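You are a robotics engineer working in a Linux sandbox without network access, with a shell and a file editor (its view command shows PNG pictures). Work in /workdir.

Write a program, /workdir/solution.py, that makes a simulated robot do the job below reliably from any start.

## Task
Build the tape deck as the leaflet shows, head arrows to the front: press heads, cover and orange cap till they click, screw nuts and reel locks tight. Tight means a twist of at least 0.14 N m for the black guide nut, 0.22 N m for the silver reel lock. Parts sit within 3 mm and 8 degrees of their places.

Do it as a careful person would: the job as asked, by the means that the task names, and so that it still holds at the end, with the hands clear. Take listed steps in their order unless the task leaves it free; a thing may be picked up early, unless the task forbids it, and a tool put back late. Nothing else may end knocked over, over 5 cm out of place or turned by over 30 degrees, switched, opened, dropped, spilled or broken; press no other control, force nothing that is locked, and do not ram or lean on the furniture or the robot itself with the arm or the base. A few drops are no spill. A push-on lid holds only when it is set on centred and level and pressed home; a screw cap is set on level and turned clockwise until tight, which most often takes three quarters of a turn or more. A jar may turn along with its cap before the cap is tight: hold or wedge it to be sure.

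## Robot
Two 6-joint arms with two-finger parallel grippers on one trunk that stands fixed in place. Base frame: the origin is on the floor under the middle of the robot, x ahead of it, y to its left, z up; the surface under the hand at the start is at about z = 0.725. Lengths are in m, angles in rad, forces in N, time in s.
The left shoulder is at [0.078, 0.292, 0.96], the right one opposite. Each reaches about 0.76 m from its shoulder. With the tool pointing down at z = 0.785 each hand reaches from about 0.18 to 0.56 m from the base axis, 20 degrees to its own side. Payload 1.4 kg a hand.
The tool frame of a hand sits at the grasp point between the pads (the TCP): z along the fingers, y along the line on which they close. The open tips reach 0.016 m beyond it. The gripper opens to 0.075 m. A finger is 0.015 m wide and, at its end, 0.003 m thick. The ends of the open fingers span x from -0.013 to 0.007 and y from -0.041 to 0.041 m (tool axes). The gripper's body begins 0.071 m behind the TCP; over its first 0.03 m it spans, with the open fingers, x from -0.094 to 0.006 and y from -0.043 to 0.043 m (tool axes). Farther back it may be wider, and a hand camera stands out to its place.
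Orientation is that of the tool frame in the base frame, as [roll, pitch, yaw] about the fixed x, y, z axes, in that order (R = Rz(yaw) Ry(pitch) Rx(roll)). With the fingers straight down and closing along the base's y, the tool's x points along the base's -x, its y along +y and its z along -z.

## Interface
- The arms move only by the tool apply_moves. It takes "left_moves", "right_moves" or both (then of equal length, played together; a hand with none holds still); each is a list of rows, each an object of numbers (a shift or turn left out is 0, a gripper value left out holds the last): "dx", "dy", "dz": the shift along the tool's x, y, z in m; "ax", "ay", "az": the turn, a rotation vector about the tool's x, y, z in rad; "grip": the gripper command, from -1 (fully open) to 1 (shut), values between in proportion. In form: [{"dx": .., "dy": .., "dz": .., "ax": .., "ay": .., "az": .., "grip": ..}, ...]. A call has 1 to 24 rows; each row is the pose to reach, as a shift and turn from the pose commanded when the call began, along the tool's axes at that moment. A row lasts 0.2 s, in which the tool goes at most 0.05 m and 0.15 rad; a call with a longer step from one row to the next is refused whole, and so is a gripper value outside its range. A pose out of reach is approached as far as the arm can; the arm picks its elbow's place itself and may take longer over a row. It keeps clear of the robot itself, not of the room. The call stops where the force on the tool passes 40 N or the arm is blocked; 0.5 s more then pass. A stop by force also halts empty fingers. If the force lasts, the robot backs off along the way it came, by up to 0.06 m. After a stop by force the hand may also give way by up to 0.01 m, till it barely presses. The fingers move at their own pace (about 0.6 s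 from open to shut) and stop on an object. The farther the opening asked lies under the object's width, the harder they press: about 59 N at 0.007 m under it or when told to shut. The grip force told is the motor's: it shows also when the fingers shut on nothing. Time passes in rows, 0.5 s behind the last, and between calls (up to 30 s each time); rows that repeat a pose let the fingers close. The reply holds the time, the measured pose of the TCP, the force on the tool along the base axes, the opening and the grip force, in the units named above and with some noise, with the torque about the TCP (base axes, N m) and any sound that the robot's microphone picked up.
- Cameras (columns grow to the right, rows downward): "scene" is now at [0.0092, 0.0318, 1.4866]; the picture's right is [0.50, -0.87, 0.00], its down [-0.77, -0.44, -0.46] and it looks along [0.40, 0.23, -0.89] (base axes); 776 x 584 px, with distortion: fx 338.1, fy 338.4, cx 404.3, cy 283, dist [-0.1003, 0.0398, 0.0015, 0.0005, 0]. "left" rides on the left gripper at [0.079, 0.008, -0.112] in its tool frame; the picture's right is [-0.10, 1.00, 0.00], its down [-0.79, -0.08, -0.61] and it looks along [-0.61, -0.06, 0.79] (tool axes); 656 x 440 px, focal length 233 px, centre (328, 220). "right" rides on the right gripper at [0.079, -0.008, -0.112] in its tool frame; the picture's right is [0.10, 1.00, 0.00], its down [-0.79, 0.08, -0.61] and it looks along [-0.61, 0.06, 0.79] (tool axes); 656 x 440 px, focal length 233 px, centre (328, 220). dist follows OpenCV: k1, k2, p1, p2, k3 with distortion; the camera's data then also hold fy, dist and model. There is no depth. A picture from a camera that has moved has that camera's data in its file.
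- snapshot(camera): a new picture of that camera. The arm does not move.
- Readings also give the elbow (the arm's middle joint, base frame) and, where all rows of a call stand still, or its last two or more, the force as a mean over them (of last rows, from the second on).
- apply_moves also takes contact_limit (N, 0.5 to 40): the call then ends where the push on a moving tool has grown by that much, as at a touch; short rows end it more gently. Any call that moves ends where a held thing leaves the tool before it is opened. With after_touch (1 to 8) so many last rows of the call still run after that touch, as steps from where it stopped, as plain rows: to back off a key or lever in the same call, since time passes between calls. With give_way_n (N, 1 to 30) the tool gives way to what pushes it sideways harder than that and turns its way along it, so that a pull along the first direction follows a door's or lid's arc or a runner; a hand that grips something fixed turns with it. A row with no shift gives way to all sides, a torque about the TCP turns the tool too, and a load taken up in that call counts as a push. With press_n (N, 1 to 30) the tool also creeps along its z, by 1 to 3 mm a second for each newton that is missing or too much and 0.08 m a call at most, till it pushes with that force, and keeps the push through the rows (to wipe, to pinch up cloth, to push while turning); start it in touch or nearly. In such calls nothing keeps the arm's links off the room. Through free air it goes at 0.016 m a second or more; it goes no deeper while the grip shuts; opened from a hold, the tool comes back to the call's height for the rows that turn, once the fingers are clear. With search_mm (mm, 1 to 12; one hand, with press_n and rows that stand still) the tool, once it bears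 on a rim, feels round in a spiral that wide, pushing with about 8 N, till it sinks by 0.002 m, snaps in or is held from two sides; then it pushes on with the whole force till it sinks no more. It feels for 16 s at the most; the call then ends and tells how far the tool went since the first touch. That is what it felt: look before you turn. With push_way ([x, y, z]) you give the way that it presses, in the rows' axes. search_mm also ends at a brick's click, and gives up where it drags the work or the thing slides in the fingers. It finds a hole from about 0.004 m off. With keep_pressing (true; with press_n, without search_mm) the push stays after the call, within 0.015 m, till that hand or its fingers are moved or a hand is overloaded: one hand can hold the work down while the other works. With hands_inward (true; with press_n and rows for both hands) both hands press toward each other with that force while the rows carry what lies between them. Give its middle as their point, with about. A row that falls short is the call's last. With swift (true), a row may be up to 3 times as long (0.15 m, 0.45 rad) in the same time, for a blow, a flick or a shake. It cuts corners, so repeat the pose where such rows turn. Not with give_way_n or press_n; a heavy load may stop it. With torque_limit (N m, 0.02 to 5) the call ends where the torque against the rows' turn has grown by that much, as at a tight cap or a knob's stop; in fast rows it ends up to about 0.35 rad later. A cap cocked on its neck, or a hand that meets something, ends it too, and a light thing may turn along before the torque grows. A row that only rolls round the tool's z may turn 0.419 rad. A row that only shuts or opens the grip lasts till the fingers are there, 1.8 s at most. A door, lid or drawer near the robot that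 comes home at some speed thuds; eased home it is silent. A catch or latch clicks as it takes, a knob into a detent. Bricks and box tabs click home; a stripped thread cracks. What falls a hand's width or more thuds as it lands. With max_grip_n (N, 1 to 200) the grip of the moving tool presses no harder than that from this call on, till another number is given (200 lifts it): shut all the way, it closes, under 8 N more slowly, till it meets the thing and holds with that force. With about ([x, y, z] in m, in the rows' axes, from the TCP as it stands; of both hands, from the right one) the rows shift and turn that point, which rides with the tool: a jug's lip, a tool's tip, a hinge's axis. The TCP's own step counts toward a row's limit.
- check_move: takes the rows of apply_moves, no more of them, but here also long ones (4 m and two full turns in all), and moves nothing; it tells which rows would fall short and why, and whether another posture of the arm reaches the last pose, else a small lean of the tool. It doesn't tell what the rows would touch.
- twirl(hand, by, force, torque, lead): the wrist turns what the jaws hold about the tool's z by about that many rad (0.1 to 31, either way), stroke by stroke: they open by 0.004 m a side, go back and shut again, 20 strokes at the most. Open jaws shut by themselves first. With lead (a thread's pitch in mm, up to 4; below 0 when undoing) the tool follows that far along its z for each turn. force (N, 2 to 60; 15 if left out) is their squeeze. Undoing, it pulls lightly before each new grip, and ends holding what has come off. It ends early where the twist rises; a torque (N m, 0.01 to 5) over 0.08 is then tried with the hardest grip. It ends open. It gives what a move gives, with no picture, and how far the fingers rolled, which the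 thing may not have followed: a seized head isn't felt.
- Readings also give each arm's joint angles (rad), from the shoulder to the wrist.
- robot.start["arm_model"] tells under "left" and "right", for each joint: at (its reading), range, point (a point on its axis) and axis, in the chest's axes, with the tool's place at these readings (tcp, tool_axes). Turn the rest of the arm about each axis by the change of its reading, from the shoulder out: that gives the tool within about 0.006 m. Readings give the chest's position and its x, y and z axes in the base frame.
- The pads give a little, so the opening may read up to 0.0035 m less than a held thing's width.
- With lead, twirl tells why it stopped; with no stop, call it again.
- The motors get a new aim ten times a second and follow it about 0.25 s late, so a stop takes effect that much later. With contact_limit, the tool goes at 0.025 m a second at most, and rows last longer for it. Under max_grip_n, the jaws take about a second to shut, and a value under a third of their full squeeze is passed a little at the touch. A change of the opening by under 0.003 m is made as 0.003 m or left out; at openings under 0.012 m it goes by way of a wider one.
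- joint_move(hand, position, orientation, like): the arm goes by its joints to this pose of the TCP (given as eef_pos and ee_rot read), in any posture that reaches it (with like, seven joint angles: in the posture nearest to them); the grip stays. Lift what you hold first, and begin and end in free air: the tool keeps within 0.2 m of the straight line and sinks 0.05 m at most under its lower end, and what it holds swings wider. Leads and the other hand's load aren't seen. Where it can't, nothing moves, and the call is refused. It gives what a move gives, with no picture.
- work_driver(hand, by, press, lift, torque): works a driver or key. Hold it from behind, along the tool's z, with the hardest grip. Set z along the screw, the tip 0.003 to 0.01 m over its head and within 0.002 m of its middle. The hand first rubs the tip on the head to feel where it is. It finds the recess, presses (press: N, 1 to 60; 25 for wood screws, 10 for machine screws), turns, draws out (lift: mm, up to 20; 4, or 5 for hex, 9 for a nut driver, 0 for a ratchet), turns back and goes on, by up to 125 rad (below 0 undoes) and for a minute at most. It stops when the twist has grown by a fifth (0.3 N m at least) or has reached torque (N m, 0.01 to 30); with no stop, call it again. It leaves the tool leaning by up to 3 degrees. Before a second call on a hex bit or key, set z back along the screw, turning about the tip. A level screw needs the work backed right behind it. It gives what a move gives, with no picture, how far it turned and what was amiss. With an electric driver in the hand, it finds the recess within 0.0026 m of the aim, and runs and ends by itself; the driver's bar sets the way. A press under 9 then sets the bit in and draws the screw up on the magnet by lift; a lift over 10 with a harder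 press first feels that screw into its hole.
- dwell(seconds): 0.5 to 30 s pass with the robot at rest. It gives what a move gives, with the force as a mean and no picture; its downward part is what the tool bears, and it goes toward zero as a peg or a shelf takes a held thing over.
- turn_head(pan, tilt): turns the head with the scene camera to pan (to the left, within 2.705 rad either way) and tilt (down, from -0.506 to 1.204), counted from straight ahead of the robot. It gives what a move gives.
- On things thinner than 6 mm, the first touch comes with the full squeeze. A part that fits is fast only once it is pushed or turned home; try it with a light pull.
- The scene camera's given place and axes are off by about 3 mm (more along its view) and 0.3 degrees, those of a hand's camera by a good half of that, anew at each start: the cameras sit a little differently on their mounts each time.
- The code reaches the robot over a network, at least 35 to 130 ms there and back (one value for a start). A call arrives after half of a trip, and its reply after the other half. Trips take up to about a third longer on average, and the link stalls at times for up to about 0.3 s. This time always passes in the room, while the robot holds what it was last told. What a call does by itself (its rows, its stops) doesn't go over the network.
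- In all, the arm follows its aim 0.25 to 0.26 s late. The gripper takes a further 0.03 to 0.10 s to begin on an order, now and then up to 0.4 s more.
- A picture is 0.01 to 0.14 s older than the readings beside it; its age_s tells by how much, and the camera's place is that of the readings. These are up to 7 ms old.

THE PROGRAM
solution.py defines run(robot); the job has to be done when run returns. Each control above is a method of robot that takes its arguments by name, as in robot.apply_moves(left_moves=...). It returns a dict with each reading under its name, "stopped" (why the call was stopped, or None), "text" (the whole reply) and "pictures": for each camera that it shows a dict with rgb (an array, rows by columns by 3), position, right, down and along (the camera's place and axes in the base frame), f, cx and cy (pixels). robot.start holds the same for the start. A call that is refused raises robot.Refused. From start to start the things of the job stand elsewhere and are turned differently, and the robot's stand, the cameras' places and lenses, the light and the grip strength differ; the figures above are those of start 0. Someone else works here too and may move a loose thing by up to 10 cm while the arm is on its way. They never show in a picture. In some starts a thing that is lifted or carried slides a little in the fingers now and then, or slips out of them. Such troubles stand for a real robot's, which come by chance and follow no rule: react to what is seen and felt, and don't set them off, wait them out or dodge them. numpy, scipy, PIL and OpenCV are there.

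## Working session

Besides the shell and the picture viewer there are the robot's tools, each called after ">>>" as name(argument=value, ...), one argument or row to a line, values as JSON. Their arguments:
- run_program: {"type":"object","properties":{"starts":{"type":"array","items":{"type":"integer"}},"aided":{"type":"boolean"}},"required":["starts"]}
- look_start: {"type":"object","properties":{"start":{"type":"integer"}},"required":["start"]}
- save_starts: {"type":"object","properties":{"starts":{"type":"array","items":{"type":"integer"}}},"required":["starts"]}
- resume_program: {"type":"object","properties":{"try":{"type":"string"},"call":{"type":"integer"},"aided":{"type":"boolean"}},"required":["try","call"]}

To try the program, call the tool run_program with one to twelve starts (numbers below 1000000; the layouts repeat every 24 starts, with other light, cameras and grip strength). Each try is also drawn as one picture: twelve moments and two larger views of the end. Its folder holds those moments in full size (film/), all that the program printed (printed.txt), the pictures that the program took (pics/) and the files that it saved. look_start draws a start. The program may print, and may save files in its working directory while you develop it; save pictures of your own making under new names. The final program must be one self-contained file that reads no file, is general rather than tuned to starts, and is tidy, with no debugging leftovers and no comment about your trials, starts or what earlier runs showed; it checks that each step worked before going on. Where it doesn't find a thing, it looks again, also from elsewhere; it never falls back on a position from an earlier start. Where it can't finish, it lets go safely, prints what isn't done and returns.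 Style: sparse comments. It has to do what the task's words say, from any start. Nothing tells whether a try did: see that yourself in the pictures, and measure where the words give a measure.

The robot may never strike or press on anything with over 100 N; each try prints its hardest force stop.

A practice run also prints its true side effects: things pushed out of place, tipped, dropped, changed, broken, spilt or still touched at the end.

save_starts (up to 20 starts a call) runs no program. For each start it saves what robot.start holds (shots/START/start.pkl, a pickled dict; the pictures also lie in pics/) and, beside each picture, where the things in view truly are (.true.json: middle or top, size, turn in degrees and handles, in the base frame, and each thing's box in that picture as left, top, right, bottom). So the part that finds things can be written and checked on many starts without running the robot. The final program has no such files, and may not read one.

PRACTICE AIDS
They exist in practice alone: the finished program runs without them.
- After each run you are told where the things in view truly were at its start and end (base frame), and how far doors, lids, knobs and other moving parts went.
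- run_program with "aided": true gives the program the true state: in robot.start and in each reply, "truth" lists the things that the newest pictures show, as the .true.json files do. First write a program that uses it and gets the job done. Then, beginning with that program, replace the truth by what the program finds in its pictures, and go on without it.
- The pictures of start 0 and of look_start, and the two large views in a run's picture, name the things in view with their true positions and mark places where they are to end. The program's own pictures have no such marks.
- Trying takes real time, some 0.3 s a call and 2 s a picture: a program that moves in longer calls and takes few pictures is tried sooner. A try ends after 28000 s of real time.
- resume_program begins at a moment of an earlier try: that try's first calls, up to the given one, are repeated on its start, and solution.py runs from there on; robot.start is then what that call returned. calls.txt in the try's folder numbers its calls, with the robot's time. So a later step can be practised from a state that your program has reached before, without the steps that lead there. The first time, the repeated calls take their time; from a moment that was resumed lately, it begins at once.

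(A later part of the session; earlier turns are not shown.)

```bash
cd /workdir && cat src/40_arm.py src/45_plan.py
```

```text
# ---------------------------------------------------------------- arm

DOWN = frame(turn=(0, np.pi, 0))
LINKS = np.array([(0, 0, 0), (20, 0, 0), (0, 0, 264), (245, 0, 60), (0, 0, -74), (0, 0, 0)], float)
AXES = np.eye(3)[[2, 1, 1, 1, 0, 2]]
WRIST = np.array([-44, 0, -166.3])
LOWEST = np.array([-2.5, -1.5, -1.33, -3.1, -1.5, -2.06])
HIGHEST = np.array([2.5, 2.05, 1.48, -.035, 1.5, 2.06])
STIFFNESS = np.array([80, 80, 80, 10, 10, 10]) * 1e3
FRICTION = np.array([.2, .45, .6, .45, .3, .2]) * DEG  # how far a joint lags before it slides
FLEX = np.array([.1, .17, .08, .09, .09, .09])  # give beyond the motor, for each unit of lag under load
SHAKE = np.array([.2, .24, -.4, .4, .4, .4]) * DEG
RUN_UP = 2 * FRICTION + np.array([.35, .6, .6, .6, .5, .5]) * DEG


def tool_turn(heading, pitch):
    """Fingers down, then leaning towards the heading; they close across it."""
    return spin(heading) @ frame(turn=(0, -pitch, 0)) @ DOWN


def heading_of(tool):
    return np.arctan2(-tool[0, 1], tool[1, 1])


def pitch_of(tool):
    return np.arcsin(tool[:3, 2] @ spin(heading_of(tool))[:3, 0])


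def backed(tool, distance):
    """The tool raised by so much between the planes of its pads."""
    way = UP - tool[2, 1] * tool[:3, 1]
    return frame(distance * way / norm(way)) @ tool


class Linkage:
    def __init__(self, side):
        self.base = np.array([60., 300. if side == "left" else -300., 960.])

    def joints(self, q):
        T, frames = frame(self.base), []
        for link, axis, angle in zip(LINKS, AXES, q):
            T = T @ frame(link, axis * angle)
            frames.append(T)
        return frames

    def forward(self, q):
        return self.joints(q)[-1] @ frame(WRIST) @ DOWN

    def jacobian(self, q, point):
        frames = np.array(self.joints(q))
        axes = np.einsum("nij,nj->ni", frames[:, :3, :3], AXES)
        return np.c_[np.cross(axes, point - frames[:, :3, 3]), axes].T

    def angles(self, T):
        R = T[:3, :3] @ DOWN[:3, :3]
        wrist = T[:3, 3] - R @ WRIST - self.base
        turn = np.arctan2(wrist[1], wrist[0])
        R = spin(-turn)[:3, :3] @ R
        pitch = np.arctan2(R[0, 2], R[2, 2])
        out = norm(wrist[:2]) - LINKS[1, 0] - LINKS[4, 2] * np.sin(pitch)
        up = wrist[2] - LINKS[4, 2] * np.cos(pitch)
        upper, fore = norm(LINKS[2:4])
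        bend = np.arccos(np.clip((out ** 2 + up ** 2 - upper ** 2 - fore ** 2) / (2 * upper * fore), -1, 1))
        shoulder = np.arctan2(out, up) - np.arctan2(fore * np.sin(bend), upper + fore * np.cos(bend))
        elbow = bend - np.arctan2(LINKS[3, 0], LINKS[3, 2])
        return np.array([turn, shoulder, elbow, pitch - shoulder - elbow, -np.arcsin(R[1, 2]),
                         np.arctan2(R[1, 0], R[1, 1])])


def leeway(q):
    """How far the joints are from their limits; a straight elbow counts sooner."""
    return min((q - LOWEST - (0, 0, .25, 0, 0, 0)).min(), (HIGHEST - q).min())


class Calibration:
    """Kalman filter for what lies between the motors' readings and the true poses of the hand and the deck."""
    OFFSET, PLAY, SHIFT, MOUNT, DECK = slice(0, 6), slice(6, 12), slice(12, 15), slice(15, 21), slice(21, 27)
    PLAY_SIZE = np.array([.2, .08, .08, .15, .2, .2]) * DEG

    def __init__(self, linkage, mount):
        self.linkage, self.mount = linkage, mount
        self.deck = np.eye(4)
        self.x = np.zeros(27)
        self.forget()

    def forget(self):
        self.P = np.diag(np.r_[np.array([1.2, 1.2, 1.2, 2.5, 2.5, 2.5]) * DEG, self.PLAY_SIZE, [7] * 3,
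                               1.3, 1.3, 2, [.2 * DEG] * 3, .5, .5, 1.2, np.array([.6, .6, .2]) * DEG] ** 2)

    def error(self):
        return self.x[self.OFFSET] + self.x[self.PLAY]

    def tool(self, q):
        return frame(self.x[self.SHIFT]) @ self.linkage.forward(q + self.error())

    def lens(self):
        return self.mount @ frame(*self.x[self.MOUNT].reshape(2, 3))

    def camera(self, q):
        return self.tool(q) @ self.lens()

    def reading(self, T):
        return self.linkage.angles(frame(-self.x[self.SHIFT]) @ T) - self.error()

    def moved(self, travel):
        keep = np.ones(27)
        keep[self.PLAY] = np.exp(-norm(travel) / .3)
        keep[6] *= np.exp(-abs(travel[0]) / .02)
        self.x *= keep
        self.P *= np.outer(keep, keep)
        self.P[self.PLAY, self.PLAY] += np.diag(self.PLAY_SIZE ** 2 * (1 - keep[self.PLAY] ** 2))

    def sensitivity(self, q):
        """How the deck would seem to move in the picture with each unknown."""
        camera, origin = self.camera(q), self.deck[:3, 3]
        R = camera[:3, :3]
        joints = self.linkage.jacobian(q + self.error(), origin - self.x[self.SHIFT])
        mount = np.block([[R, np.cross(R.T, origin - camera[:3, 3]).T], [np.zeros((3, 3)), R]])
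        return np.c_[-joints, -joints, -np.eye(6)[:, :3], -mount, np.eye(6)]

    def doubt(self, q):
        H = self.sensitivity(q)
        return H @ self.P @ H.T + spread(.1, .02)

    def correct(self, change):
        self.x += change
        self.deck = nudge(self.deck, self.x[self.DECK])
        self.x[self.DECK] = 0

    def saw(self, q, fit):
        doubt = self.doubt(q)
        gain = self.P @ self.sensitivity(q).T @ np.linalg.inv(doubt)
        self.P -= gain @ (doubt - fit.doubt) @ gain.T
        self.correct(gain @ twist(self.deck, fit.pose))

    def touched(self, q, point, height, on_deck):
        row = np.zeros(27)
        if on_deck:
            row[self.DECK] = -np.r_[UP, np.cross(point - self.deck[:3, 3], UP)]
        row[self.OFFSET] = row[self.PLAY] = self.linkage.jacobian(q + self.error(), point - self.x[self.SHIFT])[2]
        row[self.SHIFT] = UP
        gain = self.P @ row / (row @ self.P @ row + .3 ** 2)
        self.P -= np.outer(gain, row @ self.P)
        self.correct(gain * (height - point[2]))


class Arm:
    """Moves are queued as joint readings, and sent by go()."""

    def __init__(self, robot, side):
        self.robot, self.side = robot, side
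        self.linkage = Linkage(side)
        self.aim = self.read_pose(robot.start)
        self.q = self.last = self.linkage.angles(self.aim)
        self.calibration = Calibration(self.linkage, inv(self.aim) @ lens_pose(robot.start["pictures"][side]))
        self.rows, self.heard, self.gain = [], "", 1.
        self.lead, self.glides = None, 0
        self.adrift = False  # a stop leaves the robot's own aim known only roughly
        self.read(robot.start)
        self.goal, self.jaws = self.pose, self.opening

    def read_pose(self, reply):
        turn = Rotation.from_euler("xyz", reply[self.side + "_ee_rot"])
        return frame(np.array(reply[self.side + "_eef_pos"]) * 1e3, turn.as_rotvec())

    def sense(self, T):
        q = self.linkage.angles(T)
        lag = self.linkage.angles(self.aim) - q
        q = q - FLEX * (lag - lag.clip(-FRICTION, FRICTION))
        self.calibration.moved(q - self.q)
        self.q = q

    def read(self, reply):
        """Takes in a reply; tells why its move ended early, if it did."""
        stopped = reply.get("stopped") or next((key for key in reply if "out of reach" in key), None)
        if stopped:
            self.aim, self.adrift = self.read_pose(reply), True
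        self.sense(self.read_pose(reply))
        self.opening, self.posture = reply[self.side + "_finger_gap"] * 1e3, list(reply[self.side + "_joint angles"])
        self.force = np.array(reply[self.side + "_contact_force"])
        self.torque = np.array(reply[self.side + "_ft_torque"])
        self.heard += str(reply.get("heard") or "")
        return stopped

    @property
    def pose(self):
        return self.calibration.tool(self.q)

    def bearing(self, point):
        return np.arctan2(*(point - self.linkage.base)[1::-1])

    def turn_to(self, heading):
        """The turn from the hand's heading to this one, the way round that the wrist can go."""
        ahead = self.bearing(self.goal[:3, 3])
        return wrap(heading - ahead) - wrap(heading_of(self.goal) - ahead)

    def solve(self, T):
        """Joint readings for the pose; the tool leans outwards as far as it must."""
        axis = spin(self.bearing(T[:3, 3]))[:3, 1]
        for lean in np.arange(0, 70, 1.) * DEG:
            q = self.calibration.reading(swing(T, T[:3, 3], -lean * axis))
            if leeway(q) > 0:
                return q
        raise Setback("a pose is out of reach")

    def queue(self, q):
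        self.last = np.clip(q, LOWEST + (0, 0, .06, 0, 0, 0), HIGHEST - .005)
        self.rows.append((self.last, self.jaws))

    def wait(self, rows=1):
        for _ in range(rows):
            self.queue(self.last)

    def fingers(self, opening):
        self.jaws = opening
        self.wait()

    def shake(self):
        """A dying wiggle, which leaves the joints in the middle of their friction."""
        q = self.last
        for share in (1, -1, .7, -.5, .3, 0):
            self.queue(q + share * SHAKE)

    def settle(self):
        """In free air, after a stop: tells the robot its aim afresh."""
        if self.adrift and not self.go():
            aim = self.linkage.forward(self.last)
            try:
                reply = self.robot.joint_move(hand=self.side, position=(aim[:3, 3] / 1e3).tolist(), like=self.posture,
                                              orientation=Rotation.from_matrix(aim[:3, :3]).as_euler("xyz").tolist())
            except self.robot.Refused:
                return
            self.aim, self.adrift = aim, False
            self.read(reply)

    def line(self, T, pace=30):
        step = twist(self.goal, T)
        n = int(max(norm(step[:3]) / pace, norm(step[3:]) / .13)) + 1
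        for k in range(1, n + 1):
            self.queue(self.solve(nudge(self.goal, step * k / n)))
        self.goal = T

    def glide(self, T):
        """Comes down to the pose with a run-up, so that each joint lags as it did before and as it will further down."""
        q = self.solve(T)
        way = q - self.solve(lift(T, -8))
        way = np.where(way < -1e-6, -1, 1) * np.maximum(np.abs(way), RUN_UP)
        if self.lead is None:
            self.lead = -np.sign(way) * FRICTION
        for share in (1, 1, .6, .3, .1, 0, 0):
            self.queue(q + self.lead + share * way)
        self.goal = T

    def learn(self):
        """After a glide through free air: notes how far the aim has to lead the joints."""
        self.goal, self.glides = self.pose, self.glides + 1
        self.lead = self.lead + (self.last - self.q - self.lead) / min(self.glides, 3)

    def sink(self, depth, pace, way=lift):
        """Goes on down after a glide."""
        for step in np.linspace(0, depth, int(abs(depth) / pace) + 2)[1:]:
            self.queue(self.solve(way(self.goal, -step)) + self.lead)
        self.goal = way(self.goal, -depth)
        self.wait()

    def arc(self, centre, turn, pace):
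        n = int(norm(turn) / pace) + 1
        for k in range(1, n + 1):
            self.queue(self.solve(swing(self.goal, centre, turn * k / n)))
        self.goal = swing(self.goal, centre, turn)

    def rise(self, height):
        if self.goal[2, 3] < height - 1:
            self.line(lift(self.goal, height - self.goal[2, 3]))

    def travel(self, T, height):
        """Up to the height, across by the joints, and down to the pose."""
        self.lead, self.glides = None, 0
        self.rise(height)
        self.settle()
        end = lift(T, max(0, height - T[2, 3]))
        a, b = self.last, self.solve(end)
        n = int(max(np.abs(b - a).max() / .125, norm(twist(self.goal, end)[3:]) / .125,
                    norm(end[:3, 3] - self.goal[:3, 3]) / 40)) + 1
        for k in range(1, n + 1):
            A = self.calibration.tool(a + (b - a) * k / n)
            self.queue(self.solve(lift(A, max(0, height - A[2, 3]))))
        self.goal = end
        self.line(T)

    def press(self, point, force):
        """Bears straight down on the point with this force (N), and eases off again."""
        give = force * (1 + FLEX) * self.linkage.jacobian(self.q, point)[2] / STIFFNESS
        for share in (.3, .6, .85, 1, 1, 1, .7, .4, .2, .05):
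            self.queue(self.q - share * give)
        self.goal = self.pose

    def go(self, **options):
        """Sends the queued rows; tells why the arm stopped early, if it did."""
        pending, self.rows = self.rows, []
        limit = np.array([50, .15]) * (3 if options.get("swift") else 1)
        while pending:
            rows, origin, before = [], inv(self.aim), np.zeros(6)
            while pending and len(rows) < 24:
                q, jaws = pending[0]
                T = self.linkage.forward(q)
                if (norm(twist(self.aim, T).reshape(2, 3)) > .95 * limit).any():
                    pending.insert(0, ((self.linkage.angles(self.aim) + q) / 2, jaws))
                    continue
                row = twist(np.eye(4), origin @ T)
                if (norm((row - before).reshape(2, 3)) > .99 * limit).any():
                    break
                pending.pop(0)
                self.aim, before = T, row
                rows.append(dict(zip(("dx", "dy", "dz", "ax", "ay", "az"), (row / ([1e3] * 3 + [1] * 3)).tolist()),
                                 grip=float(np.clip(1 - jaws / 37.5, -1, 1))))
            stopped = self.read(self.robot.apply_moves(**{self.side + "_moves": rows}, **options))
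            if stopped:
                self.last, self.goal = self.q, self.pose
                return stopped

    def park(self):
        self.rise(940)
        self.queue(np.array([1.3 if self.side == "left" else -1.3, -.2, 0, -.5, 0, 0]))
        self.goal = self.calibration.tool(self.last)

    def snapshot(self):
        picture = self.robot.snapshot(camera=self.side)["pictures"][self.side]
        self.sense(lens_pose(picture) @ inv(self.calibration.mount))
        return View(picture, self.calibration.camera(self.q), self.gain)


# ---------------------------------------------------------------- planning

CRUISE = 880.  # the TCP's height on its way
ABOVE = 45.  # how far above its grip the hand looks at a part
HEADINGS = np.arange(0, 360, 15) * DEG
PITCHES = np.arange(-45, 51, 5) * DEG


def grasp(centre, low, heading, pitch):
    """The tool aims at the centre, with the lowest corner of its fingertips at the height low."""
    depth = (centre[2] - low - 7.5 * abs(np.sin(pitch))) / np.cos(pitch)
    return frame(centre) @ tool_turn(heading, pitch) @ frame((0, 0, depth - 16))


def grasp_axis(low, heading, pitch):
    """A grasp of something that stands on the origin."""
    return grasp((low + 6 * np.cos(pitch) + 7.5 * abs(np.sin(pitch))) * UP, low, heading, pitch)


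class Hold:
    """A pose of the tool, how wide its fingers are to open there, and how awkward that is."""

    def __init__(self, pose=None, opening=0., cost=np.inf):
        self.pose, self.opening, self.cost = pose, opening, cost


class Planner:
    """Chooses holds that the arm reaches with room to spare, and from which its camera sees the work."""

    def __init__(self, arm, view, ground, things, part=None):
        self.arm, self.view, self.ground, self.things, self.part = arm, view, ground, things, part
        self.deck, self.slack = arm.calibration.deck, 0

    def strain(self, T, rise=30.):
        q, lifted = (self.arm.calibration.reading(lift(T, height)) for height in (0, rise))
        room = min(leeway(q), leeway(lifted) + .06)
        return 3 / room + 4 * abs(q[5]) + 10 * abs(q[4]) + 3 * norm(q - self.arm.q) if room > .06 else np.inf

    def risk(self, T, opening):
        hand = (gripper(opening) + CAMERA_BOX).at(T)
        gaps = np.array([hand.at(frame(4 * UP)).clearance(self.ground), hand.clearance(self.things) + self.slack])
        return (40 / gaps).sum() if gaps.min() > 1.5 else np.inf

    def seen(self, T, points, blockers):
        return self.view.moved(T @ self.arm.calibration.lens()).shows(np.eye(4), points, blockers)

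    def part_unseen(self, T):
        points = self.part.centre + self.part.kind.size.min() / 3 * circle(6)
        return 60 * (~self.seen(lift(T, ABOVE), points, self.things)).mean()

    def vantage(self, T):
        """From where to look at the part before taking it with the tool at T, if that is known; None if out of reach."""
        if T is not None and self.part_unseen(T) <= 15:
            return lift(T, ABOVE)
        turn = tool_turn(self.arm.bearing(self.part.centre), 0) if T is None else T
        poses = [frame(self.part.centre) @ tool_turn(heading, pitch) for heading in HEADINGS for pitch in PITCHES]
        costs = [self.strain(A, ABOVE) for A in poses]
        costs = [cost + 5 * self.part_unseen(A) + self.risk(lift(A, ABOVE), 40) + 20 * norm(twist(turn, A)[3:])
                 if cost < np.inf else cost for cost, A in zip(costs, poses)]
        return lift(poses[np.argmin(costs)], ABOVE) if min(costs) < np.inf else None

    def deck_unseen(self, T):
        points = put(self.deck, DECK.edges[::4, :3])
        points = points[norm(points - T[:3, 3]) < 200]
        return 600 / (self.seen(lift(T, 20), points, gripper(25).at(lift(T, 20))).sum() + 5)

    def best(self, poses, width, blindness=None):
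        best = Hold()
        for strain, T in sorted(((self.strain(T), T) for T in poses), key=lambda pair: pair[0]):
            if strain >= best.cost - 15:
                break
            strain += blindness(T) if blindness else 0
            for margin in (18, 12, 7):
                if strain + 120 / margin < best.cost - 8:
                    cost = strain + 120 / margin + self.risk(T, width + margin)
                    if cost < best.cost:
                        best = Hold(T, width + margin, cost)
        return best

    def direct(self, step):
        """Holds that take the upright part and set it on its place."""
        kind, seat = step.kind, self.deck @ step.seat
        turns = [spin(turn) for turn in kind.turns or HEADINGS]
        sides = {0: 0}
        if kind.turns == [0]:
            sides = {90: 0, -90: 0, 0: 25, 180: 25}
        shifts = {(0, 0, 0): 0, (0, 0, 4): 20, (3.5, 0, 7): 80}
        grips = [(abs(pitch) / DEG + sides[side] + shifts[shift], spin(side * DEG) @ frame(shift) @ grasp_axis(kind.tips, 0, pitch))
                 for pitch in PITCHES[PITCHES > -.3] for shift in shifts for side in sides
                 if kind.tips + shift[2] < kind.size[2] - 3]
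        best = np.inf, None, None
        for extra, grip in sorted(grips, key=lambda pair: pair[0]):
            if extra + 60 < best[0]:
                width = self.part.width(self.part.pose @ grip)
                take = self.best([self.part.pose @ turn @ grip for turn in turns], width, self.part_unseen)
                if extra + take.cost + 30 < best[0]:
                    place = self.best([seat @ turn @ grip for turn in turns], width, self.deck_unseen)
                    if extra + take.cost + place.cost < best[0]:
                        best = extra + take.cost + place.cost, take, place
        return best[1:]

    def free_spots(self):
        """Poses on the table where a part can be set down."""
        spots = corners((245, 295), np.arange(-300, 301, 50), [TABLE_Z]) + self.arm.linkage.base * (0, 1, 0)
        room = np.array([self.things.distance(spot[None] + 12 * UP) for spot in spots])
        return [spin(heading, spot) for spot in spots[room > min(75, .8 * room.max())] for heading in HEADINGS[::2]]

    def free_spot(self, pitch, width):
        grip = grasp_axis(2, 0, np.clip(pitch, *PITCHES[[0, -1]]))
        return self.best([spot @ grip for spot in self.free_spots()], width)

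    def transfer(self, grips, targets):
        """The best holds that take the cover with one of the grips and set it down in one of the poses."""
        best = np.inf, None, None
        for grip in grips:
            width = self.part.width(self.part.pose @ grip)
            takes = [self.part.pose @ spin(turn) @ grip for turn in COVER.turns]
            take = self.best([T for T in takes if T[2, 2] < -.5 and abs(T[2, 1]) < .87], width, self.part_unseen)
            if take.cost < best[0]:
                place = self.best([T @ grip for T in targets], width)
                if take.cost + place.cost < best[0]:
                    best = take.cost + place.cost, take, place
        return best[1:]

    def wedge(self, cover, blindness=None):
        """The usual hold on a cover that leans on its legs; the lower finger slides along the ground to get under it."""
        hold = self.best([lift(cover @ grasp_axis(COVER.tips, heading, 0), 12) for heading in (0, np.pi)], 38, blindness)
        return hold if hold.pose is None else Hold(lift(hold.pose, -12), 54, hold.cost)

    def stand_cover_up(self):
        take = self.wedge(self.part.pose, self.part_unseen)
        if take.pose is None or tilt_of(self.part.pose) > 62 * DEG:
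            return None, None
        return take, self.free_spot(0, 38)

    def lean_cover(self):
        """Holds that pinch the cover's upper edge and lean it on its legs."""
        grips = [inv(rolled(90)) @ grasp(np.array([along, -22, 14]), 6, heading, pitch)
                 for along in (0, -18, 18) for heading in (0, np.pi) for pitch in PITCHES[PITCHES > -.4]]
        targets = [spot @ resting(COVER, rolled(48), np.zeros(3)) for spot in self.free_spots()]
        return self.transfer(grips, [T for T in targets if self.wedge(T).cost < 60])

    def roll_cover_over(self):
        """Holds that take the overturned cover by a leg and lay it on its side."""
        grips = [rolled(180) @ grasp(np.array([49, 0, -5]), -13, heading, pitch)
                 for heading in (-np.pi / 2, np.pi / 2) for pitch in PITCHES[[0, 2, -4, -2]]]
        targets = [spot @ resting(COVER, rolled(roll), np.zeros(3)) for spot in self.free_spots() for roll in (-90, 90)]
        return self.transfer(grips, targets) if tilt_of(self.part.pose) > 110 * DEG else (None, None)

    def by_table(self):
        """Holds that take the part and set it down on the table, more upright than it was."""
        part, axis = self.part, self.part.pose[:3, 2]
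        tilt = tilt_of(part.pose)
        if np.sin(tilt) > .3:
            headings = np.arctan2(axis[1], axis[0]) + HEADINGS[::6]
        else:
            headings = yaw_of(part.pose) + HEADINGS[::6 if part.kind.turns else 1]
        wanted = np.pi / 2 if tilt > 150 * DEG else 0
        toppling = np.arctan2(*part.kind.size[[0, 2]])
        spots = [self.free_spot(pitch, part.kind.size[0]) for pitch in PITCHES]
        best = np.inf, None, None
        for heading in headings:
            for pitch in PITCHES:
                for raised in (0, 4, 8):
                    low = max(part.low + 1.5, part.centre[2] - 13) + raised
                    T = grasp(part.centre + max(0, low + 8 - part.centre[2]) * UP, low, heading, pitch)
                    tilts = np.array([tilt_of(tool_turn(0, then) @ inv(T) @ part.pose) for then in PITCHES])
                    misses = np.minimum(tilts, np.pi - tilts) if part.kind.reversible else np.abs(tilts - wanted)
                    costs = 300 * np.minimum(misses / toppling, 1) ** 2 + [spot.cost for spot in spots] + 8 * raised
                    if costs.min() + 25 < best[0] and part.width(T) < 55 and low < part.centre[2] + 3:
                        take = self.best([T], part.width(T), self.part_unseen)
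                        if costs.min() + take.cost < best[0]:
                            best = costs.min() + take.cost, take, spots[costs.argmin()]
        return best[1:]

    def holds(self, step):
        """Where to take the part, where to put it, and whether that is its place; None if there is no way."""
        part, tilt = self.part, tilt_of(self.part.pose) / DEG
        ways = [] if part.kind.large else [self.by_table]
        if part.kind is COVER:
            ways = [self.stand_cover_up, self.lean_cover, self.roll_cover_over]
        for self.slack in (0, 3, 6):
            take, place = self.direct(step) if tilt < (38 if part.kind.large else 10) else (None, None)
            if take and part.upright and self.seen(take.pose, part.centre[None], self.things).all():
                return take, place, True
            if take:
                return take, self.free_spot(pitch_of(inv(part.pose) @ take.pose), part.width(take.pose)), False
            for way in ways:
                take, place = way()
                if take:
                    return take, place, False

    def overlook(self, step):
        """From where to look at a step's place."""
        foot = lift(self.deck @ step.seat, ABOVE)[:3, 3]
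        poses = [frame(foot) @ grasp_axis(step.kind.tips, heading, pitch)
                 for heading in HEADINGS[::2] for pitch in PITCHES[PITCHES >= 0][::2]]
        return self.best(poses, step.kind.size[:2].min(), self.deck_unseen)

    def free_headings(self, foot, low, pitch, opening):
        """The longest run of headings, counter-clockwise, through which the hand can turn about an upright axis."""
        runs = [[]]
        for heading in self.arm.bearing(foot) + np.arange(-130, 131, 10) * DEG:
            T = frame(foot) @ grasp_axis(low, heading, pitch)
            if self.strain(T, 0) + self.risk(T, opening) < 80:
                runs[-1].append(heading)
            else:
                runs.append([])
        return max(runs, key=len)

    def lookouts(self, middle):
        for point in corners((250, 360, 470, 580), middle[1] + np.arange(-450, 451, 75), [CRUISE]):
            for turn in (-1.2, -.6, 0, .6, 1.2):
                for pitch in (0, .25, .5, .7):
                    T = frame(point) @ tool_turn(self.arm.bearing(point) + turn, pitch)
                    if self.strain(T, 0) + self.risk(T, 75) < 45:
                        yield T
                        break
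```

```bash
cd /workdir && cat src/50_look.py
```

```text
# ---------------------------------------------------------------- what is where

GOOD = .45  # the score from which a part counts as recognised


class Workplace:
    """Keeps track of the deck, the loose parts and the part in the hand."""

    def __init__(self, robot):
        self.robot = robot
        self.arms = [Arm(robot, side) for side in ("left", "right")]
        self.arm = self.board = self.view = None
        self.todo, self.done = list(LEAFLET), []
        self.sightings, self.mistakes = [], []
        self.held = None  # the part in the fingers, in the camera's frame
        self.taken = None  # its pose when that was last known well
        self.lost = {}  # where parts of a kind have left the fingers

    @property
    def deck(self):
        return self.arm.calibration.deck

    @property
    def camera(self):
        return self.arm.calibration.camera(self.arm.q)

    @property
    def load(self):
        return Part(self.held.kind, self.camera @ self.held.pose)

    def seat(self, step):
        return self.deck @ step.seat

    def offset(self, step):
        """Where the held part's foot is, from its place."""
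        return self.load.pose[:3, 3] - self.seat(step)[:3, 3]

    def built(self):
        return sum((step.kind.shape.solids.at(self.seat(step)) for step in self.done), Solids())

    def hand(self):
        return gripper(self.arm.opening).at(self.arm.pose)

    def fixtures(self):
        return DECK.solids.at(self.deck) + self.built() + STAND.at(self.board) + BODY

    def ground(self):
        return TABLE + BOARD.solids.at(self.board)

    def needed(self, kind):
        return sum(step.kind is kind for step in self.todo) - bool(self.held and self.held.kind is kind)

    def loose(self):
        """The best sightings that agree with each other and with the leaflet's count."""
        parts = []
        for part in sorted(self.sightings, key=lambda part: -part.merit):
            if (sum(other.kind is part.kind for other in parts) < self.needed(part.kind)
                    and not any(part.overlaps(other) for other in parts)):
                parts.append(part)
        return parts

    def missing(self, kinds):
        found = [part.kind for part in self.loose() if part.score > GOOD]
        return [kind for kind in kinds if found.count(kind) < self.needed(kind)]

    def forget(self, part):
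        self.sightings = [other for other in self.sightings if not other.overlaps(part)]

    def give_up(self, part):
        self.forget(part)
        self.mistakes.append(part)

    def tick_off(self):
        self.done.append(self.todo.pop(0))
        pin = self.seat(self.done[-1])[:2, 3]
        self.sightings = [part for part in self.sightings if norm(part.centre[:2] - pin) > 10]

    def planner(self, part=None):
        others = [other.solids for other in self.loose() if part is None or not other.overlaps(part)]
        return Planner(self.arm, self.view, self.ground(), sum(others, self.fixtures()), part)

    def go(self, **options):
        stopped = self.arm.go(**options)
        if stopped:
            raise Setback(stopped)

    def orient(self):
        """Finds the deck with the scene camera, and calibrates the nearer arm on it."""
        for arm in self.arms:
            arm.park()
            arm.go()
        for pan in (.5, 0, -.5, None):
            try:
                view = View(self.robot.snapshot(camera="scene")["pictures"]["scene"])
                deck = find_deck(view)
                board = find_board(view, deck)
                break
            except Setback:
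                if pan is None:
                    raise
                self.robot.turn_head(pan=pan, tilt=1.)
        arm = self.arm = self.arm or self.arms[int(deck[1, 3] < 0)]
        self.board = spin(yaw_of(board), (*board[:2, 3], BOARD_Z))
        arm.calibration.deck = spin(yaw_of(deck), (*deck[:2, 3], DECK_Z))
        arm.calibration.forget()
        for k, (shift, heading) in enumerate([((-90, 0, 175), 0), ((-80, 60, 115), -50), ((-80, -60, 115), 50)]):
            arm.travel(frame(self.deck[:3, 3] + shift) @ tool_turn(heading * DEG, 10 * DEG), CRUISE)
            arm.wait(2)
            self.go()
            self.view = arm.snapshot()
            if k == 0:
                arm.calibration.saw(arm.q, lock_on(self.view, self.deck, arm.calibration.doubt(arm.q), self.hand()))
                arm.calibration.forget()
                self.view.pose = self.camera
            if not self.align():
                raise Setback("the hand's camera does not find the deck")
            if k == 0:
                slate = DECK.faces["slate"][:, :3]
                slate = slate[self.view.shows(self.deck, slate, self.hand() + self.built())]
                arm.gain = SLATE / np.median(self.view.pick(self.view.rgb, self.deck, slate), axis=0)

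    def align(self):
        """Corrects the calibration by the deck in the last picture; tells whether the deck showed."""
        calibration, q = self.arm.calibration, self.arm.q
        blockers = self.hand() + self.built() + (self.load.solids if self.held else Solids())
        doubt = calibration.doubt(q)
        fit = self.view.fit(DECK, self.deck, doubt, blockers)
        surprise = twist(self.deck, fit.pose)
        if fit.hits < 40 or fit.share < .6 or surprise @ np.linalg.solve(doubt, surprise) > 40:
            return False
        calibration.saw(q, fit)
        self.view.pose = self.camera
        return True

    def look(self):
        self.go()
        self.view = self.arm.snapshot()
        return self.align()

    def feel(self, height):
        """Sinks after a glide until the fingertips rest on a surface of this height; gives the correction that makes."""
        arm = self.arm
        arm.sink(fingertips(arm.goal, arm.jaws)[:, 2].min() - height - 4, 7)
        arm.sink(11, 3)
        self.look()
        before, tips = arm.pose, fingertips(arm.pose, arm.opening)
        if abs(tips[:, 2].min() - height) < 5.5:
            arm.calibration.touched(arm.q, tips[tips[:, 2].argmin()], height, height > BOARD_Z + 5)
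            self.view.pose = self.camera
        return arm.pose @ inv(before)

    def feel_deck(self):
        """A touch on the deck's bare middle tells how far the fingertips are from the camera."""
        above = frame(self.deck[:3, 3]) @ grasp_axis(20, 0, 20 * DEG)
        self.arm.jaws = 20
        self.arm.travel(above, CRUISE)
        self.arm.glide(above)
        self.feel(self.deck[2, 3])

    def footing(self, part):
        """The point that the part rests over."""
        ground = self.ground().top(part.centre[None])[0]
        return np.array([*part.centre[:2], ground if abs(ground - part.low) < 6 else part.low])

    def floor_plan(self):
        """A grid of points on whatever a part may lie on."""
        xs, ys = np.arange(180, 740, 3.), self.board[1, 3] + np.arange(-600, 600, 3.)
        grid = np.stack(np.meshgrid(xs, ys, 0), -1)[:, :, 0]
        tops = (self.ground() + DECK.solids.at(self.deck) + self.built()).top(grid.reshape(-1, 3))
        grid[..., 2] = tops.reshape(grid.shape[:2])
        return grid

    def match(self, view, blockers, kind, spot, reach, fallen):
        """How a part of this kind fits in best near the spot; it counts as fallen only if that fits clearly better."""
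        part = recognise(view, kind, spot, reach, blockers, kind.standing)
        if fallen and kind.fallen and part.score < .7:
            ledge = spot[2] > BOARD_Z + 5 or np.ptp(self.ground().top(spot + (kind.radius + reach) * circle(8))) > 5
            other = recognise(view, kind, spot, reach, blockers, kind.fallen + (kind.leaning if ledge else []))
            part = other if other.score > 1.12 * part.score else part
        if self.ground().distance(part.solids.points) < -5 - 5 * kind.large:
            part.score /= 2
        if spot[2] > BOARD_Z + 5:
            part.score *= min(1, 1.3 - transparency(view, part, self.deck, self.hand()))
        return part

    def scan(self, view, blockers, floor, kinds, thorough=False):
        blockers = sum((part.solids for part in self.loose() if thorough and part.score > GOOD), blockers)
        for kind in kinds:
            for by_colour in (True, False)[:1 + thorough]:
                spots = [spot for spot in likely_spots(view, kind, floor, blockers, by_colour)
                         if spot[2] < BOARD_Z + 5 or kind in self.lost]
                for spot in spots[:3 if kind.large and thorough else 5 if kind.turns or thorough else 9]:
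                    part = self.match(view, blockers, kind, spot, max(12 if thorough else 7, kind.size[0] / 4.5), thorough)
                    if part.score > .25 and blockers.distance(part.centre[None]) > 3:
                        part.score *= .6 ** sum(other.kind is kind and other.overlaps(part) for other in self.mistakes)
                        self.sightings.append(part)

    def survey(self, kinds, near=None):
        """Looks over the table, each time where least is known, until these kinds of parts are found."""
        floor, planner = self.floor_plan(), self.planner()
        cells = floor[::8, ::8].reshape(-1, 3) + 8 * UP
        unknown = np.exp(-(norm(cells - self.board[:3, 3]) / 480) ** 4) * (1 + (cells[:, 2] > BOARD_Z))
        if near is not None:
            unknown = .2 * unknown + np.exp(-(norm((cells - near)[:, :2]) / 130) ** 2)
        unknown *= (cells[:, 2] < DECK_Z) | any(kind in self.lost for kind in kinds)
        lookouts = list(planner.lookouts(self.board[:3, 3]))
        covers = np.array([planner.seen(T, cells, gripper(self.arm.opening).at(T) + self.fixtures())
                           * np.clip((400 - norm(cells - put(T, self.arm.calibration.lens()[:3, 3]))) / 80, 0, .9)
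                           for T in lookouts])
        views = []
        for count in range(1, 15):
            k = (covers @ unknown).argmax()
            unknown = unknown * (1 - covers[k])
            covers[k] = 0
            self.arm.travel(lookouts[k], CRUISE)
            self.arm.wait(2)
            self.look()
            views.append((self.view, self.hand() + self.fixtures()))
            self.scan(*views[-1], floor, [kind for kind in KINDS if self.needed(kind)])
            while views and (near is not None or count >= 6):
                self.scan(*views.pop(), floor, self.missing(kinds), thorough=True)
            if not self.missing(kinds):
                break

    def inspect(self, part):
        """Replaces what was known of the part's surroundings by a close look; gives the part as it shows now."""
        self.look()
        view, blockers = self.view, self.hand() + self.fixtures()
        blockers = sum((other.solids for other in self.loose() if not other.overlaps(part)), blockers)
        self.forget(part)
        spot, ray = self.footing(part), part.centre - view.pose[:3, 3]
        guesses = [self.match(view, blockers, kind, spot, 8, False)
                   for kind in KINDS if self.needed(kind) and kind is not part.kind]
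        spots = [spot + ray * (level - spot[2]) / ray[2] for level in (TABLE_Z, BOARD_Z) if 5 < abs(level - spot[2]) < 20]
        spots = [spot] + [other for other in spots if abs(self.ground().top(other[None])[0] - other[2]) < 1]
        found = max((self.match(view, blockers, part.kind, spot, 12, True) for spot in spots), key=lambda guess: guess.score)
        self.sightings = [other for other in self.sightings if other.kind is not part.kind or not other.overlaps(found)]
        self.sightings += [guess for guess in guesses + [found] if guess.score > .3]
        if found in self.loose():
            return found
        self.mistakes.append(part)
        self.scan(view, blockers, self.floor_plan(), [part.kind])

    def watch_load(self, shifts):
        """Finds the held part between the fingers; the doubts are along the heading, across it and upwards."""
        kind, blockers = self.held.kind, self.hand() + self.fixtures()
        turns = (.5, 2, 3) if kind.turns else (.5, 1, .01) if self.load.upright else (.5, 2, 2)
        doubt, guesses = spread(shifts, turns, heading_of(self.arm.pose)), []
        for slide in (0, 4.5, -4.5, -9):
            pose = self.view.fit(kind.shape, lift(self.camera @ self.taken, slide), doubt, blockers, (4, 3, 2, 2)).pose
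            score = self.view.score(kind.shape, pose[None], blockers)[0]
            guesses.append(Part(kind, inv(self.camera) @ pose, score / (1.5 if slide else 1)))
        self.held = max(guesses, key=lambda guess: guess.score)

    def sitting(self, step):
        """The step's part as it shows on its pin in the last picture."""
        blockers, kind = self.hand() + self.built(), step.kind
        poses = np.array([self.seat(step) @ spin(turn, (0, 0, height))
                          for height in np.arange(0, step.pin) for turn in ((0, np.pi) if kind.turns else [0])])
        pose = poses[self.view.score(kind.shape, poses, blockers).argmax()]
        doubt = spread((.4, .4, 2), (.5, .5, 2 if kind.turns else .01))
        pose = self.view.fit(kind.shape, pose, doubt, blockers, (3, 2)).pose
        return Part(kind, pose, self.view.score(kind.shape, pose[None], blockers)[0])
```

```bash
cd /workdir && cat src/60_job.py
```

```text
# ---------------------------------------------------------------- the job

ATTEMPTS = 6
PECKS = [(0, 0), (0, 0), (1.2, 0), (-1.2, 0), (0, 1.2), (0, -1.2)]
HOVER = 6.  # how far over its pin a part is lined up
PRESENT = .27  # the score from which a part counts as seen on its pin
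SPARE_TORQUE = .2  # the joints' friction shows in the torque reading, so that has to pass the leaflet's by this much


class Job(Workplace):
    def __init__(self, robot):
        super().__init__(robot)
        self.clicked = None

    def holds(self, width):
        return -4.5 < self.arm.opening - width < 2

    def choose(self, step):
        if not any(part.kind is step.kind for part in self.loose()):
            self.survey([step.kind], self.lost.get(step.kind, self.arm.pose[:3, 3]))
        parts = [part for part in self.loose() if part.kind is step.kind]
        if not parts:
            raise Setback("it is not to be found")
        return min(parts, key=lambda part: norm(part.centre - self.seat(step)[:3, 3]) - 500 * (part.score > GOOD))

    def approach(self, step):
        """Brings the open hand above a part of the step's kind; gives the part, and where to take and put it."""
        part, looks = None, 0
        for _ in range(24):
            if part is None:
                part, looks = self.choose(step), 0
            planner = self.planner(part)
            plan = planner.holds(step)
            vantage = planner.vantage(plan[0].pose if plan else None)
            if vantage is None or looks > (4 if plan else 0):
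                self.give_up(part)
                part = None
                continue
            way = twist(self.arm.pose, vantage)
            if looks and norm(way[:3]) < 20 + 10 * (looks - 1) and norm(way[3:]) < .4 + .2 * (looks - 1):
                return part, *plan
            self.arm.jaws = plan[0].opening if plan else 40
            self.arm.travel(vantage, CRUISE)
            self.arm.glide(vantage)
            self.go()
            self.arm.learn()
            part, looks = self.inspect(part), looks + 1
        raise Setback("none is found that can be taken")

    def find_between_fingers(self, part, guess):
        """The part as the last picture shows it, unless the deck hides it."""
        if not self.view.shows(np.eye(4), part.centre[None], self.fixtures()).all():
            return part
        blockers = self.hand() + self.fixtures()
        part = refine(self.view, guess, blockers, self.footing(part)[2] - guess.low)
        if self.view.rate(part.kind.shape, part.pose[None], blockers)[1][0] < .3:
            raise Setback("it is not between the fingers")
        return part

    def straddle(self, part, take, touch):
        """Brings the open fingers round the part; a touch on the ground first tells their height."""
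        arm, grip = self.arm, frame(-part.centre) @ take.pose
        tips = fingertips(take.pose, take.opening)
        ground = self.ground().top(tips).max()
        lowered = gripper(take.opening).at(lift(take.pose, ground - tips[:, 2].min()))
        touch = touch and not part.kind.large and lowered.clearance(self.planner(part).things) > 3
        for k in range(4):
            wanted = frame(part.centre) @ grip
            arm.line(backed(wanted, 24), 12)
            arm.glide(backed(wanted, 24))
            if touch:
                part, touch = self.find_between_fingers(part, Part(part.kind, self.feel(ground) @ part.pose)), False
                continue
            arm.sink(24, 6, backed)
            self.look()
            if tips[:, 2].min() < part.low - 3 and part.kind.large:
                break
            arm.learn()
            part = self.find_between_fingers(part, part)
            miss = twist(arm.pose, frame(part.centre) @ grip)[:3] @ spin(heading_of(grip))[:3, :3]
            if (np.abs(miss - (0, 0, .4)) < (2.2, 3, 1.6 + .3 * k)).all():
                break
        return part

    def pick(self, part, take):
        """Shuts the fingers on the part, again if they have come too high or too low on it, and lifts it."""
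        arm, grip = self.arm, frame(-part.centre) @ take.pose
        clear = max(fingertips(take.pose, take.opening)[:, 2].min() - part.low, 0)
        arm.jaws = take.opening
        arm.line(lift(take.pose, ABOVE))
        for k in range(4):
            part = self.straddle(part, Hold(frame(part.centre) @ grip, take.opening), k == 0)
            arm.fingers(0)
            self.go(max_grip_n=200)
            tips = fingertips(arm.pose, arm.opening)[:, 2].min() - part.low
            if self.holds(part.width(arm.pose)) and min(clear, 3.5) - 2.3 < tips < clear + 3.5:
                break
            arm.fingers(take.opening)
        else:
            raise Setback("the fingers do not get a good hold of it")
        self.forget(part)
        centred = frame((inv(grip)[1, 3] - put(inv(arm.pose), part.centre)[1]) * arm.pose[:3, 1]) @ part.pose
        self.held = Part(part.kind, inv(self.camera) @ centred)
        self.taken = self.held.pose
        self.look()
        self.watch_load((1.5, .6, .5))
        self.taken = self.held.pose
        arm.line(lift(arm.goal, 25), 10)

    def release(self, opening):
        arm, self.held = self.arm, None
        arm.fingers(opening)
        if abs(arm.goal[2, 1]) > .3:
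            arm.line(arm.goal @ frame(-28 * UP), 7)
        arm.line(lift(arm.goal, np.clip(CRUISE + 30 - arm.goal[2, 3], 0, ABOVE)), 10)
        arm.wait(2)
        self.go()

    def set_down(self, place):
        """Lowers the held part on to the table and lets go."""
        arm = self.arm
        if place.pose is None:
            raise Setback("there is no room to set it down")
        part = Part(self.held.kind, place.pose @ inv(arm.pose) @ self.load.pose)
        above = lift(place.pose, 25 + max(TABLE_Z - part.low, -1.5))
        arm.travel(lift(above, 20), CRUISE + 20)
        arm.glide(above)
        self.look()
        arm.learn()
        arm.glide(above)
        arm.sink(28.5, 4)
        self.go()
        part = self.load
        self.release(place.opening)
        self.lost[part.kind] = part.centre
        self.sightings.append(Part(part.kind, lift(part.pose, TABLE_Z - part.low), .7))

    def fetch(self, step):
        """Takes the step's part so that it can be set on its place, and gives the hold for that."""
        for _ in range(7):
            part, take, place, direct = self.approach(step)
            self.pick(part, take)
            if direct:
                return place
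            self.set_down(place)
        raise Setback("it does not come to stand upright")

    def line_up(self, step, turn, aside, shifts):
        """Steers the held part over its pin by sight."""
        arm, reach = self.arm, step.kind.radius if step.kind.turns else 0

        def wanted():
            return frame(aside) @ self.seat(step) @ spin(turn, (0, 0, step.pin + HOVER))

        for k in range(6):
            arm.glide(wanted() @ inv(self.load.pose) @ arm.pose)
            self.look()
            arm.learn()
            self.watch_load(shifts)
            miss = twist(self.load.pose, wanted())
            if norm(miss[:2]) + reach * abs(miss[5]) < (.45 if step.fixing == "click" else .7) + .08 * k and miss[2] < 3:
                break

    def depth(self, step):
        """How far the held part is on its pin."""
        return step.pin - self.offset(step)[2]

    def aim_at_depth(self, step, depth, pace):
        """Aims straight up or down, at where the held part would be so far on its pin."""
        arm = self.arm
        arm.line(lift(arm.goal, arm.pose[2, 3] - arm.goal[2, 3] + self.depth(step) - depth), pace)

    def peck(self, step):
        self.arm.sink((7 if step.fixing else 10) - self.depth(step), 2.5)
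        self.go()
        return self.depth(step)

    def click_home(self, step):
        """Presses harder and harder; tells whether the part has clicked."""
        arm = self.arm
        arm.heard = ""
        for force in (21, 27, 32):
            arm.press(self.load.centre, force)
            stopped = arm.go()
            if "snap" in arm.heard:
                self.clicked = step
                return True
            if stopped or force > 25 and self.depth(step) < 1.5:
                break
        return False

    def start_thread(self, step):
        """Turns the part as far as the hand can go; tells whether it then holds against a light pull."""
        arm, foot = self.arm, self.seat(step)[:3, 3]
        headings = self.planner().free_headings(foot, step.kind.tips + 4, pitch_of(arm.pose), step.kind.size[0])
        span = np.clip(-arm.turn_to(headings[0]), 0, 3.3) if headings else 0
        arm.arc(foot, -span * UP, .14)
        self.aim_at_depth(step, -18, 4)
        arm.wait()
        self.go()
        if self.depth(step) > -7:
            arm.line(lift(arm.goal, -18), 9)
            return True
        arm.arc(foot, span * UP, .14)
        self.go()
        return False

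    def lower(self, step):
        """Takes the part down its pin; tells whether it has come to its seat."""
        self.arm.sink(self.arm.goal[2, 3] - self.arm.pose[2, 3] + self.offset(step)[2] + 4, 5)
        self.go()
        if self.offset(step)[2] > 3:
            self.arm.press(self.load.centre, 8)
            self.go()
        return self.offset(step)[2] < 3.5

    def set_on(self, step, place):
        """Gets the held part on to its pin: lowered to its seat, clicked home, or started on its thread."""
        arm, kind = self.arm, step.kind
        turn = yaw_of(inv(self.seat(step)) @ place.pose @ inv(arm.pose) @ self.load.pose)
        if kind.turns:
            turn = min(kind.turns, key=lambda other: abs(wrap(other - turn)))
        for _ in range(2):
            arm.travel(lift(self.seat(step) @ spin(turn), 58 - step.seat[2, 3]) @ inv(self.load.pose) @ arm.pose, CRUISE)
            arm.wait(2)
            if self.look():
                break
            self.orient()
        shifts = (.6, .4, .6)
        self.watch_load(shifts)
        self.aim_at_depth(step, -HOVER - 8, 12)
        for aside in PECKS:
            self.line_up(step, turn, put(spin(heading_of(arm.pose)), (*aside, 0)), shifts)
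            depth = self.peck(step)
            rested = inv(self.camera) @ lift(self.load.pose, depth)
            if step.fixing is None:
                if depth > 5.5 and self.lower(step):
                    return
            elif depth > -2.5 and (self.click_home if step.fixing == "click" else self.start_thread)(step):
                return
            self.aim_at_depth(step, -HOVER - 6, 8)
            arm.settle()
            if -7 < depth < 5.5:
                self.held.pose, self.taken, shifts = rested, rested, (1.5, .5, .2)
        self.go()
        raise Setback("it does not go on")

    def tighten(self, step, foot):
        """Twists the part in growing steps; tells whether it has come to bear well over the leaflet's torque."""
        for turn in np.arange(1.5, 6, .6) * DEG:
            self.arm.arc(foot, -turn * UP, turn / 2.5)
            if self.arm.go(max_grip_n=200):
                break
            if self.arm.torque[2] > step.torque + SPARE_TORQUE:
                return True
        return False

    def regrip(self, foot, heading, pitch, opening):
        """Lets go of a part on its thread, and takes it again from this heading."""
        arm = self.arm
        arm.fingers(opening)
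        arm.settle()
        back = arm.turn_to(heading)
        arm.line(frame(foot) @ grasp_axis(4, heading - back, pitch), 8)
        arm.arc(foot, back * UP, .28)
        self.go(swift=True)
        arm.shake()
        arm.fingers(0)
        self.go(max_grip_n=25)

    def screw(self, step):
        arm, self.held, width = self.arm, None, step.kind.size[0]
        planner, foot, opening = self.planner(), self.seat(step)[:3, 3], width + 22
        runs = {pitch: planner.free_headings(foot, 4, pitch, opening) for pitch in PITCHES[PITCHES >= 0]}
        pitch = max(runs, key=lambda pitch: min(len(runs[pitch]), 20) - 6 * pitch)
        if len(runs[pitch]) < 4:
            raise Setback("there is no room to turn it")
        headings = runs[pitch][max(0, len(runs[pitch]) - 20) // 2:][:20]
        span, stiff = headings[-1] - headings[0], False
        for _ in range(int(10 * 2 * np.pi / span)):
            self.regrip(foot, headings[-1], pitch, opening)
            if not self.holds(width):
                raise Setback("it has come off its thread")
            if stiff and self.tighten(step, foot):
                return self.release(opening)
            arm.goal = lift(arm.goal, -3)
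            arm.arc(foot, -span * UP, .14)
            stiff = arm.go(torque_limit=.12, max_grip_n=25) or arm.torque[2] > .2
        raise Setback("it does not get tight")

    def finish(self, step):
        """Looks at the step's pin, and tells whether its part is there for good; one that sits amiss counts as loose."""
        self.look()
        part, kind = self.sitting(step), step.kind
        if part.score < PRESENT:
            return False
        if step.fixing == "screw":
            self.screw(step)
            return True
        miss = twist(self.seat(step), part.pose)
        askew = min(abs(wrap(miss[5] - turn)) for turn in kind.turns) if kind.turns else 0
        if miss[2] < 3.5 and askew < 8 * DEG and (step.fixing is None or self.clicked is step):
            return True
        self.sightings.append(Part(kind, part.pose))
        return False

    def mount(self, step):
        self.clicked = None
        place = self.fetch(step)
        self.set_on(step, place)
        if step.fixing == "screw":
            return self.screw(step)
        self.release(place.opening)
        if not self.finish(step):
            self.lost[step.kind] = self.seat(step)[:3, 3]
            raise Setback("it does not sit on its place")

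    def recover(self, step):
        """Gets the hand clear; what it still holds stays on its pin, or else goes on the table."""
        arm = self.arm
        arm.rows, arm.last, arm.goal = [], arm.linkage.angles(arm.aim), arm.pose
        holding = self.held and self.holds(self.load.width(arm.pose))
        if holding and (self.depth(step) < 0 or norm(self.offset(step)[:2]) > 4):
            return self.set_down(self.planner().free_spot(pitch_of(arm.pose), arm.opening))
        if self.held:
            self.lost[step.kind] = self.load.centre
        self.release(arm.jaws or min(arm.opening + 15, 75))

    def resume(self, step):
        """After a setback: gets clear, and tells whether the step could be finished with a part already on its pin."""
        self.recover(step)
        overlook = self.planner().overlook(step)
        if overlook.pose is None:
            return False
        self.arm.jaws = overlook.opening
        self.arm.travel(overlook.pose, CRUISE)
        self.arm.wait(2)
        return self.finish(step)

    def carry_out(self, step):
        for attempt in range(ATTEMPTS):
            try:
                if not (attempt and self.resume(step)):
                    self.mount(step)
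                return
            except Setback as setback:
                print(f"{step.kind.name}: {setback}")
        raise Setback(f"the {step.kind.name} has failed {ATTEMPTS} times")

    def build(self):
        self.orient()
        self.feel_deck()
        self.survey(KINDS)
        while self.todo:
            self.carry_out(self.todo[0])
            self.tick_off()

    def withdraw(self):
        if self.arm:
            if self.todo:
                self.recover(self.todo[0])
            self.arm.park()
            self.go()


def run(robot):
    job = Job(robot)
    for stage in (job.build, job.withdraw):
        try:
            stage()
        except (Setback, robot.Refused) as trouble:
            print(f"Stopped: {trouble}")
    print("Not done: " + ", ".join(step.kind.name for step in job.todo) if job.todo else "The deck is built.")
```

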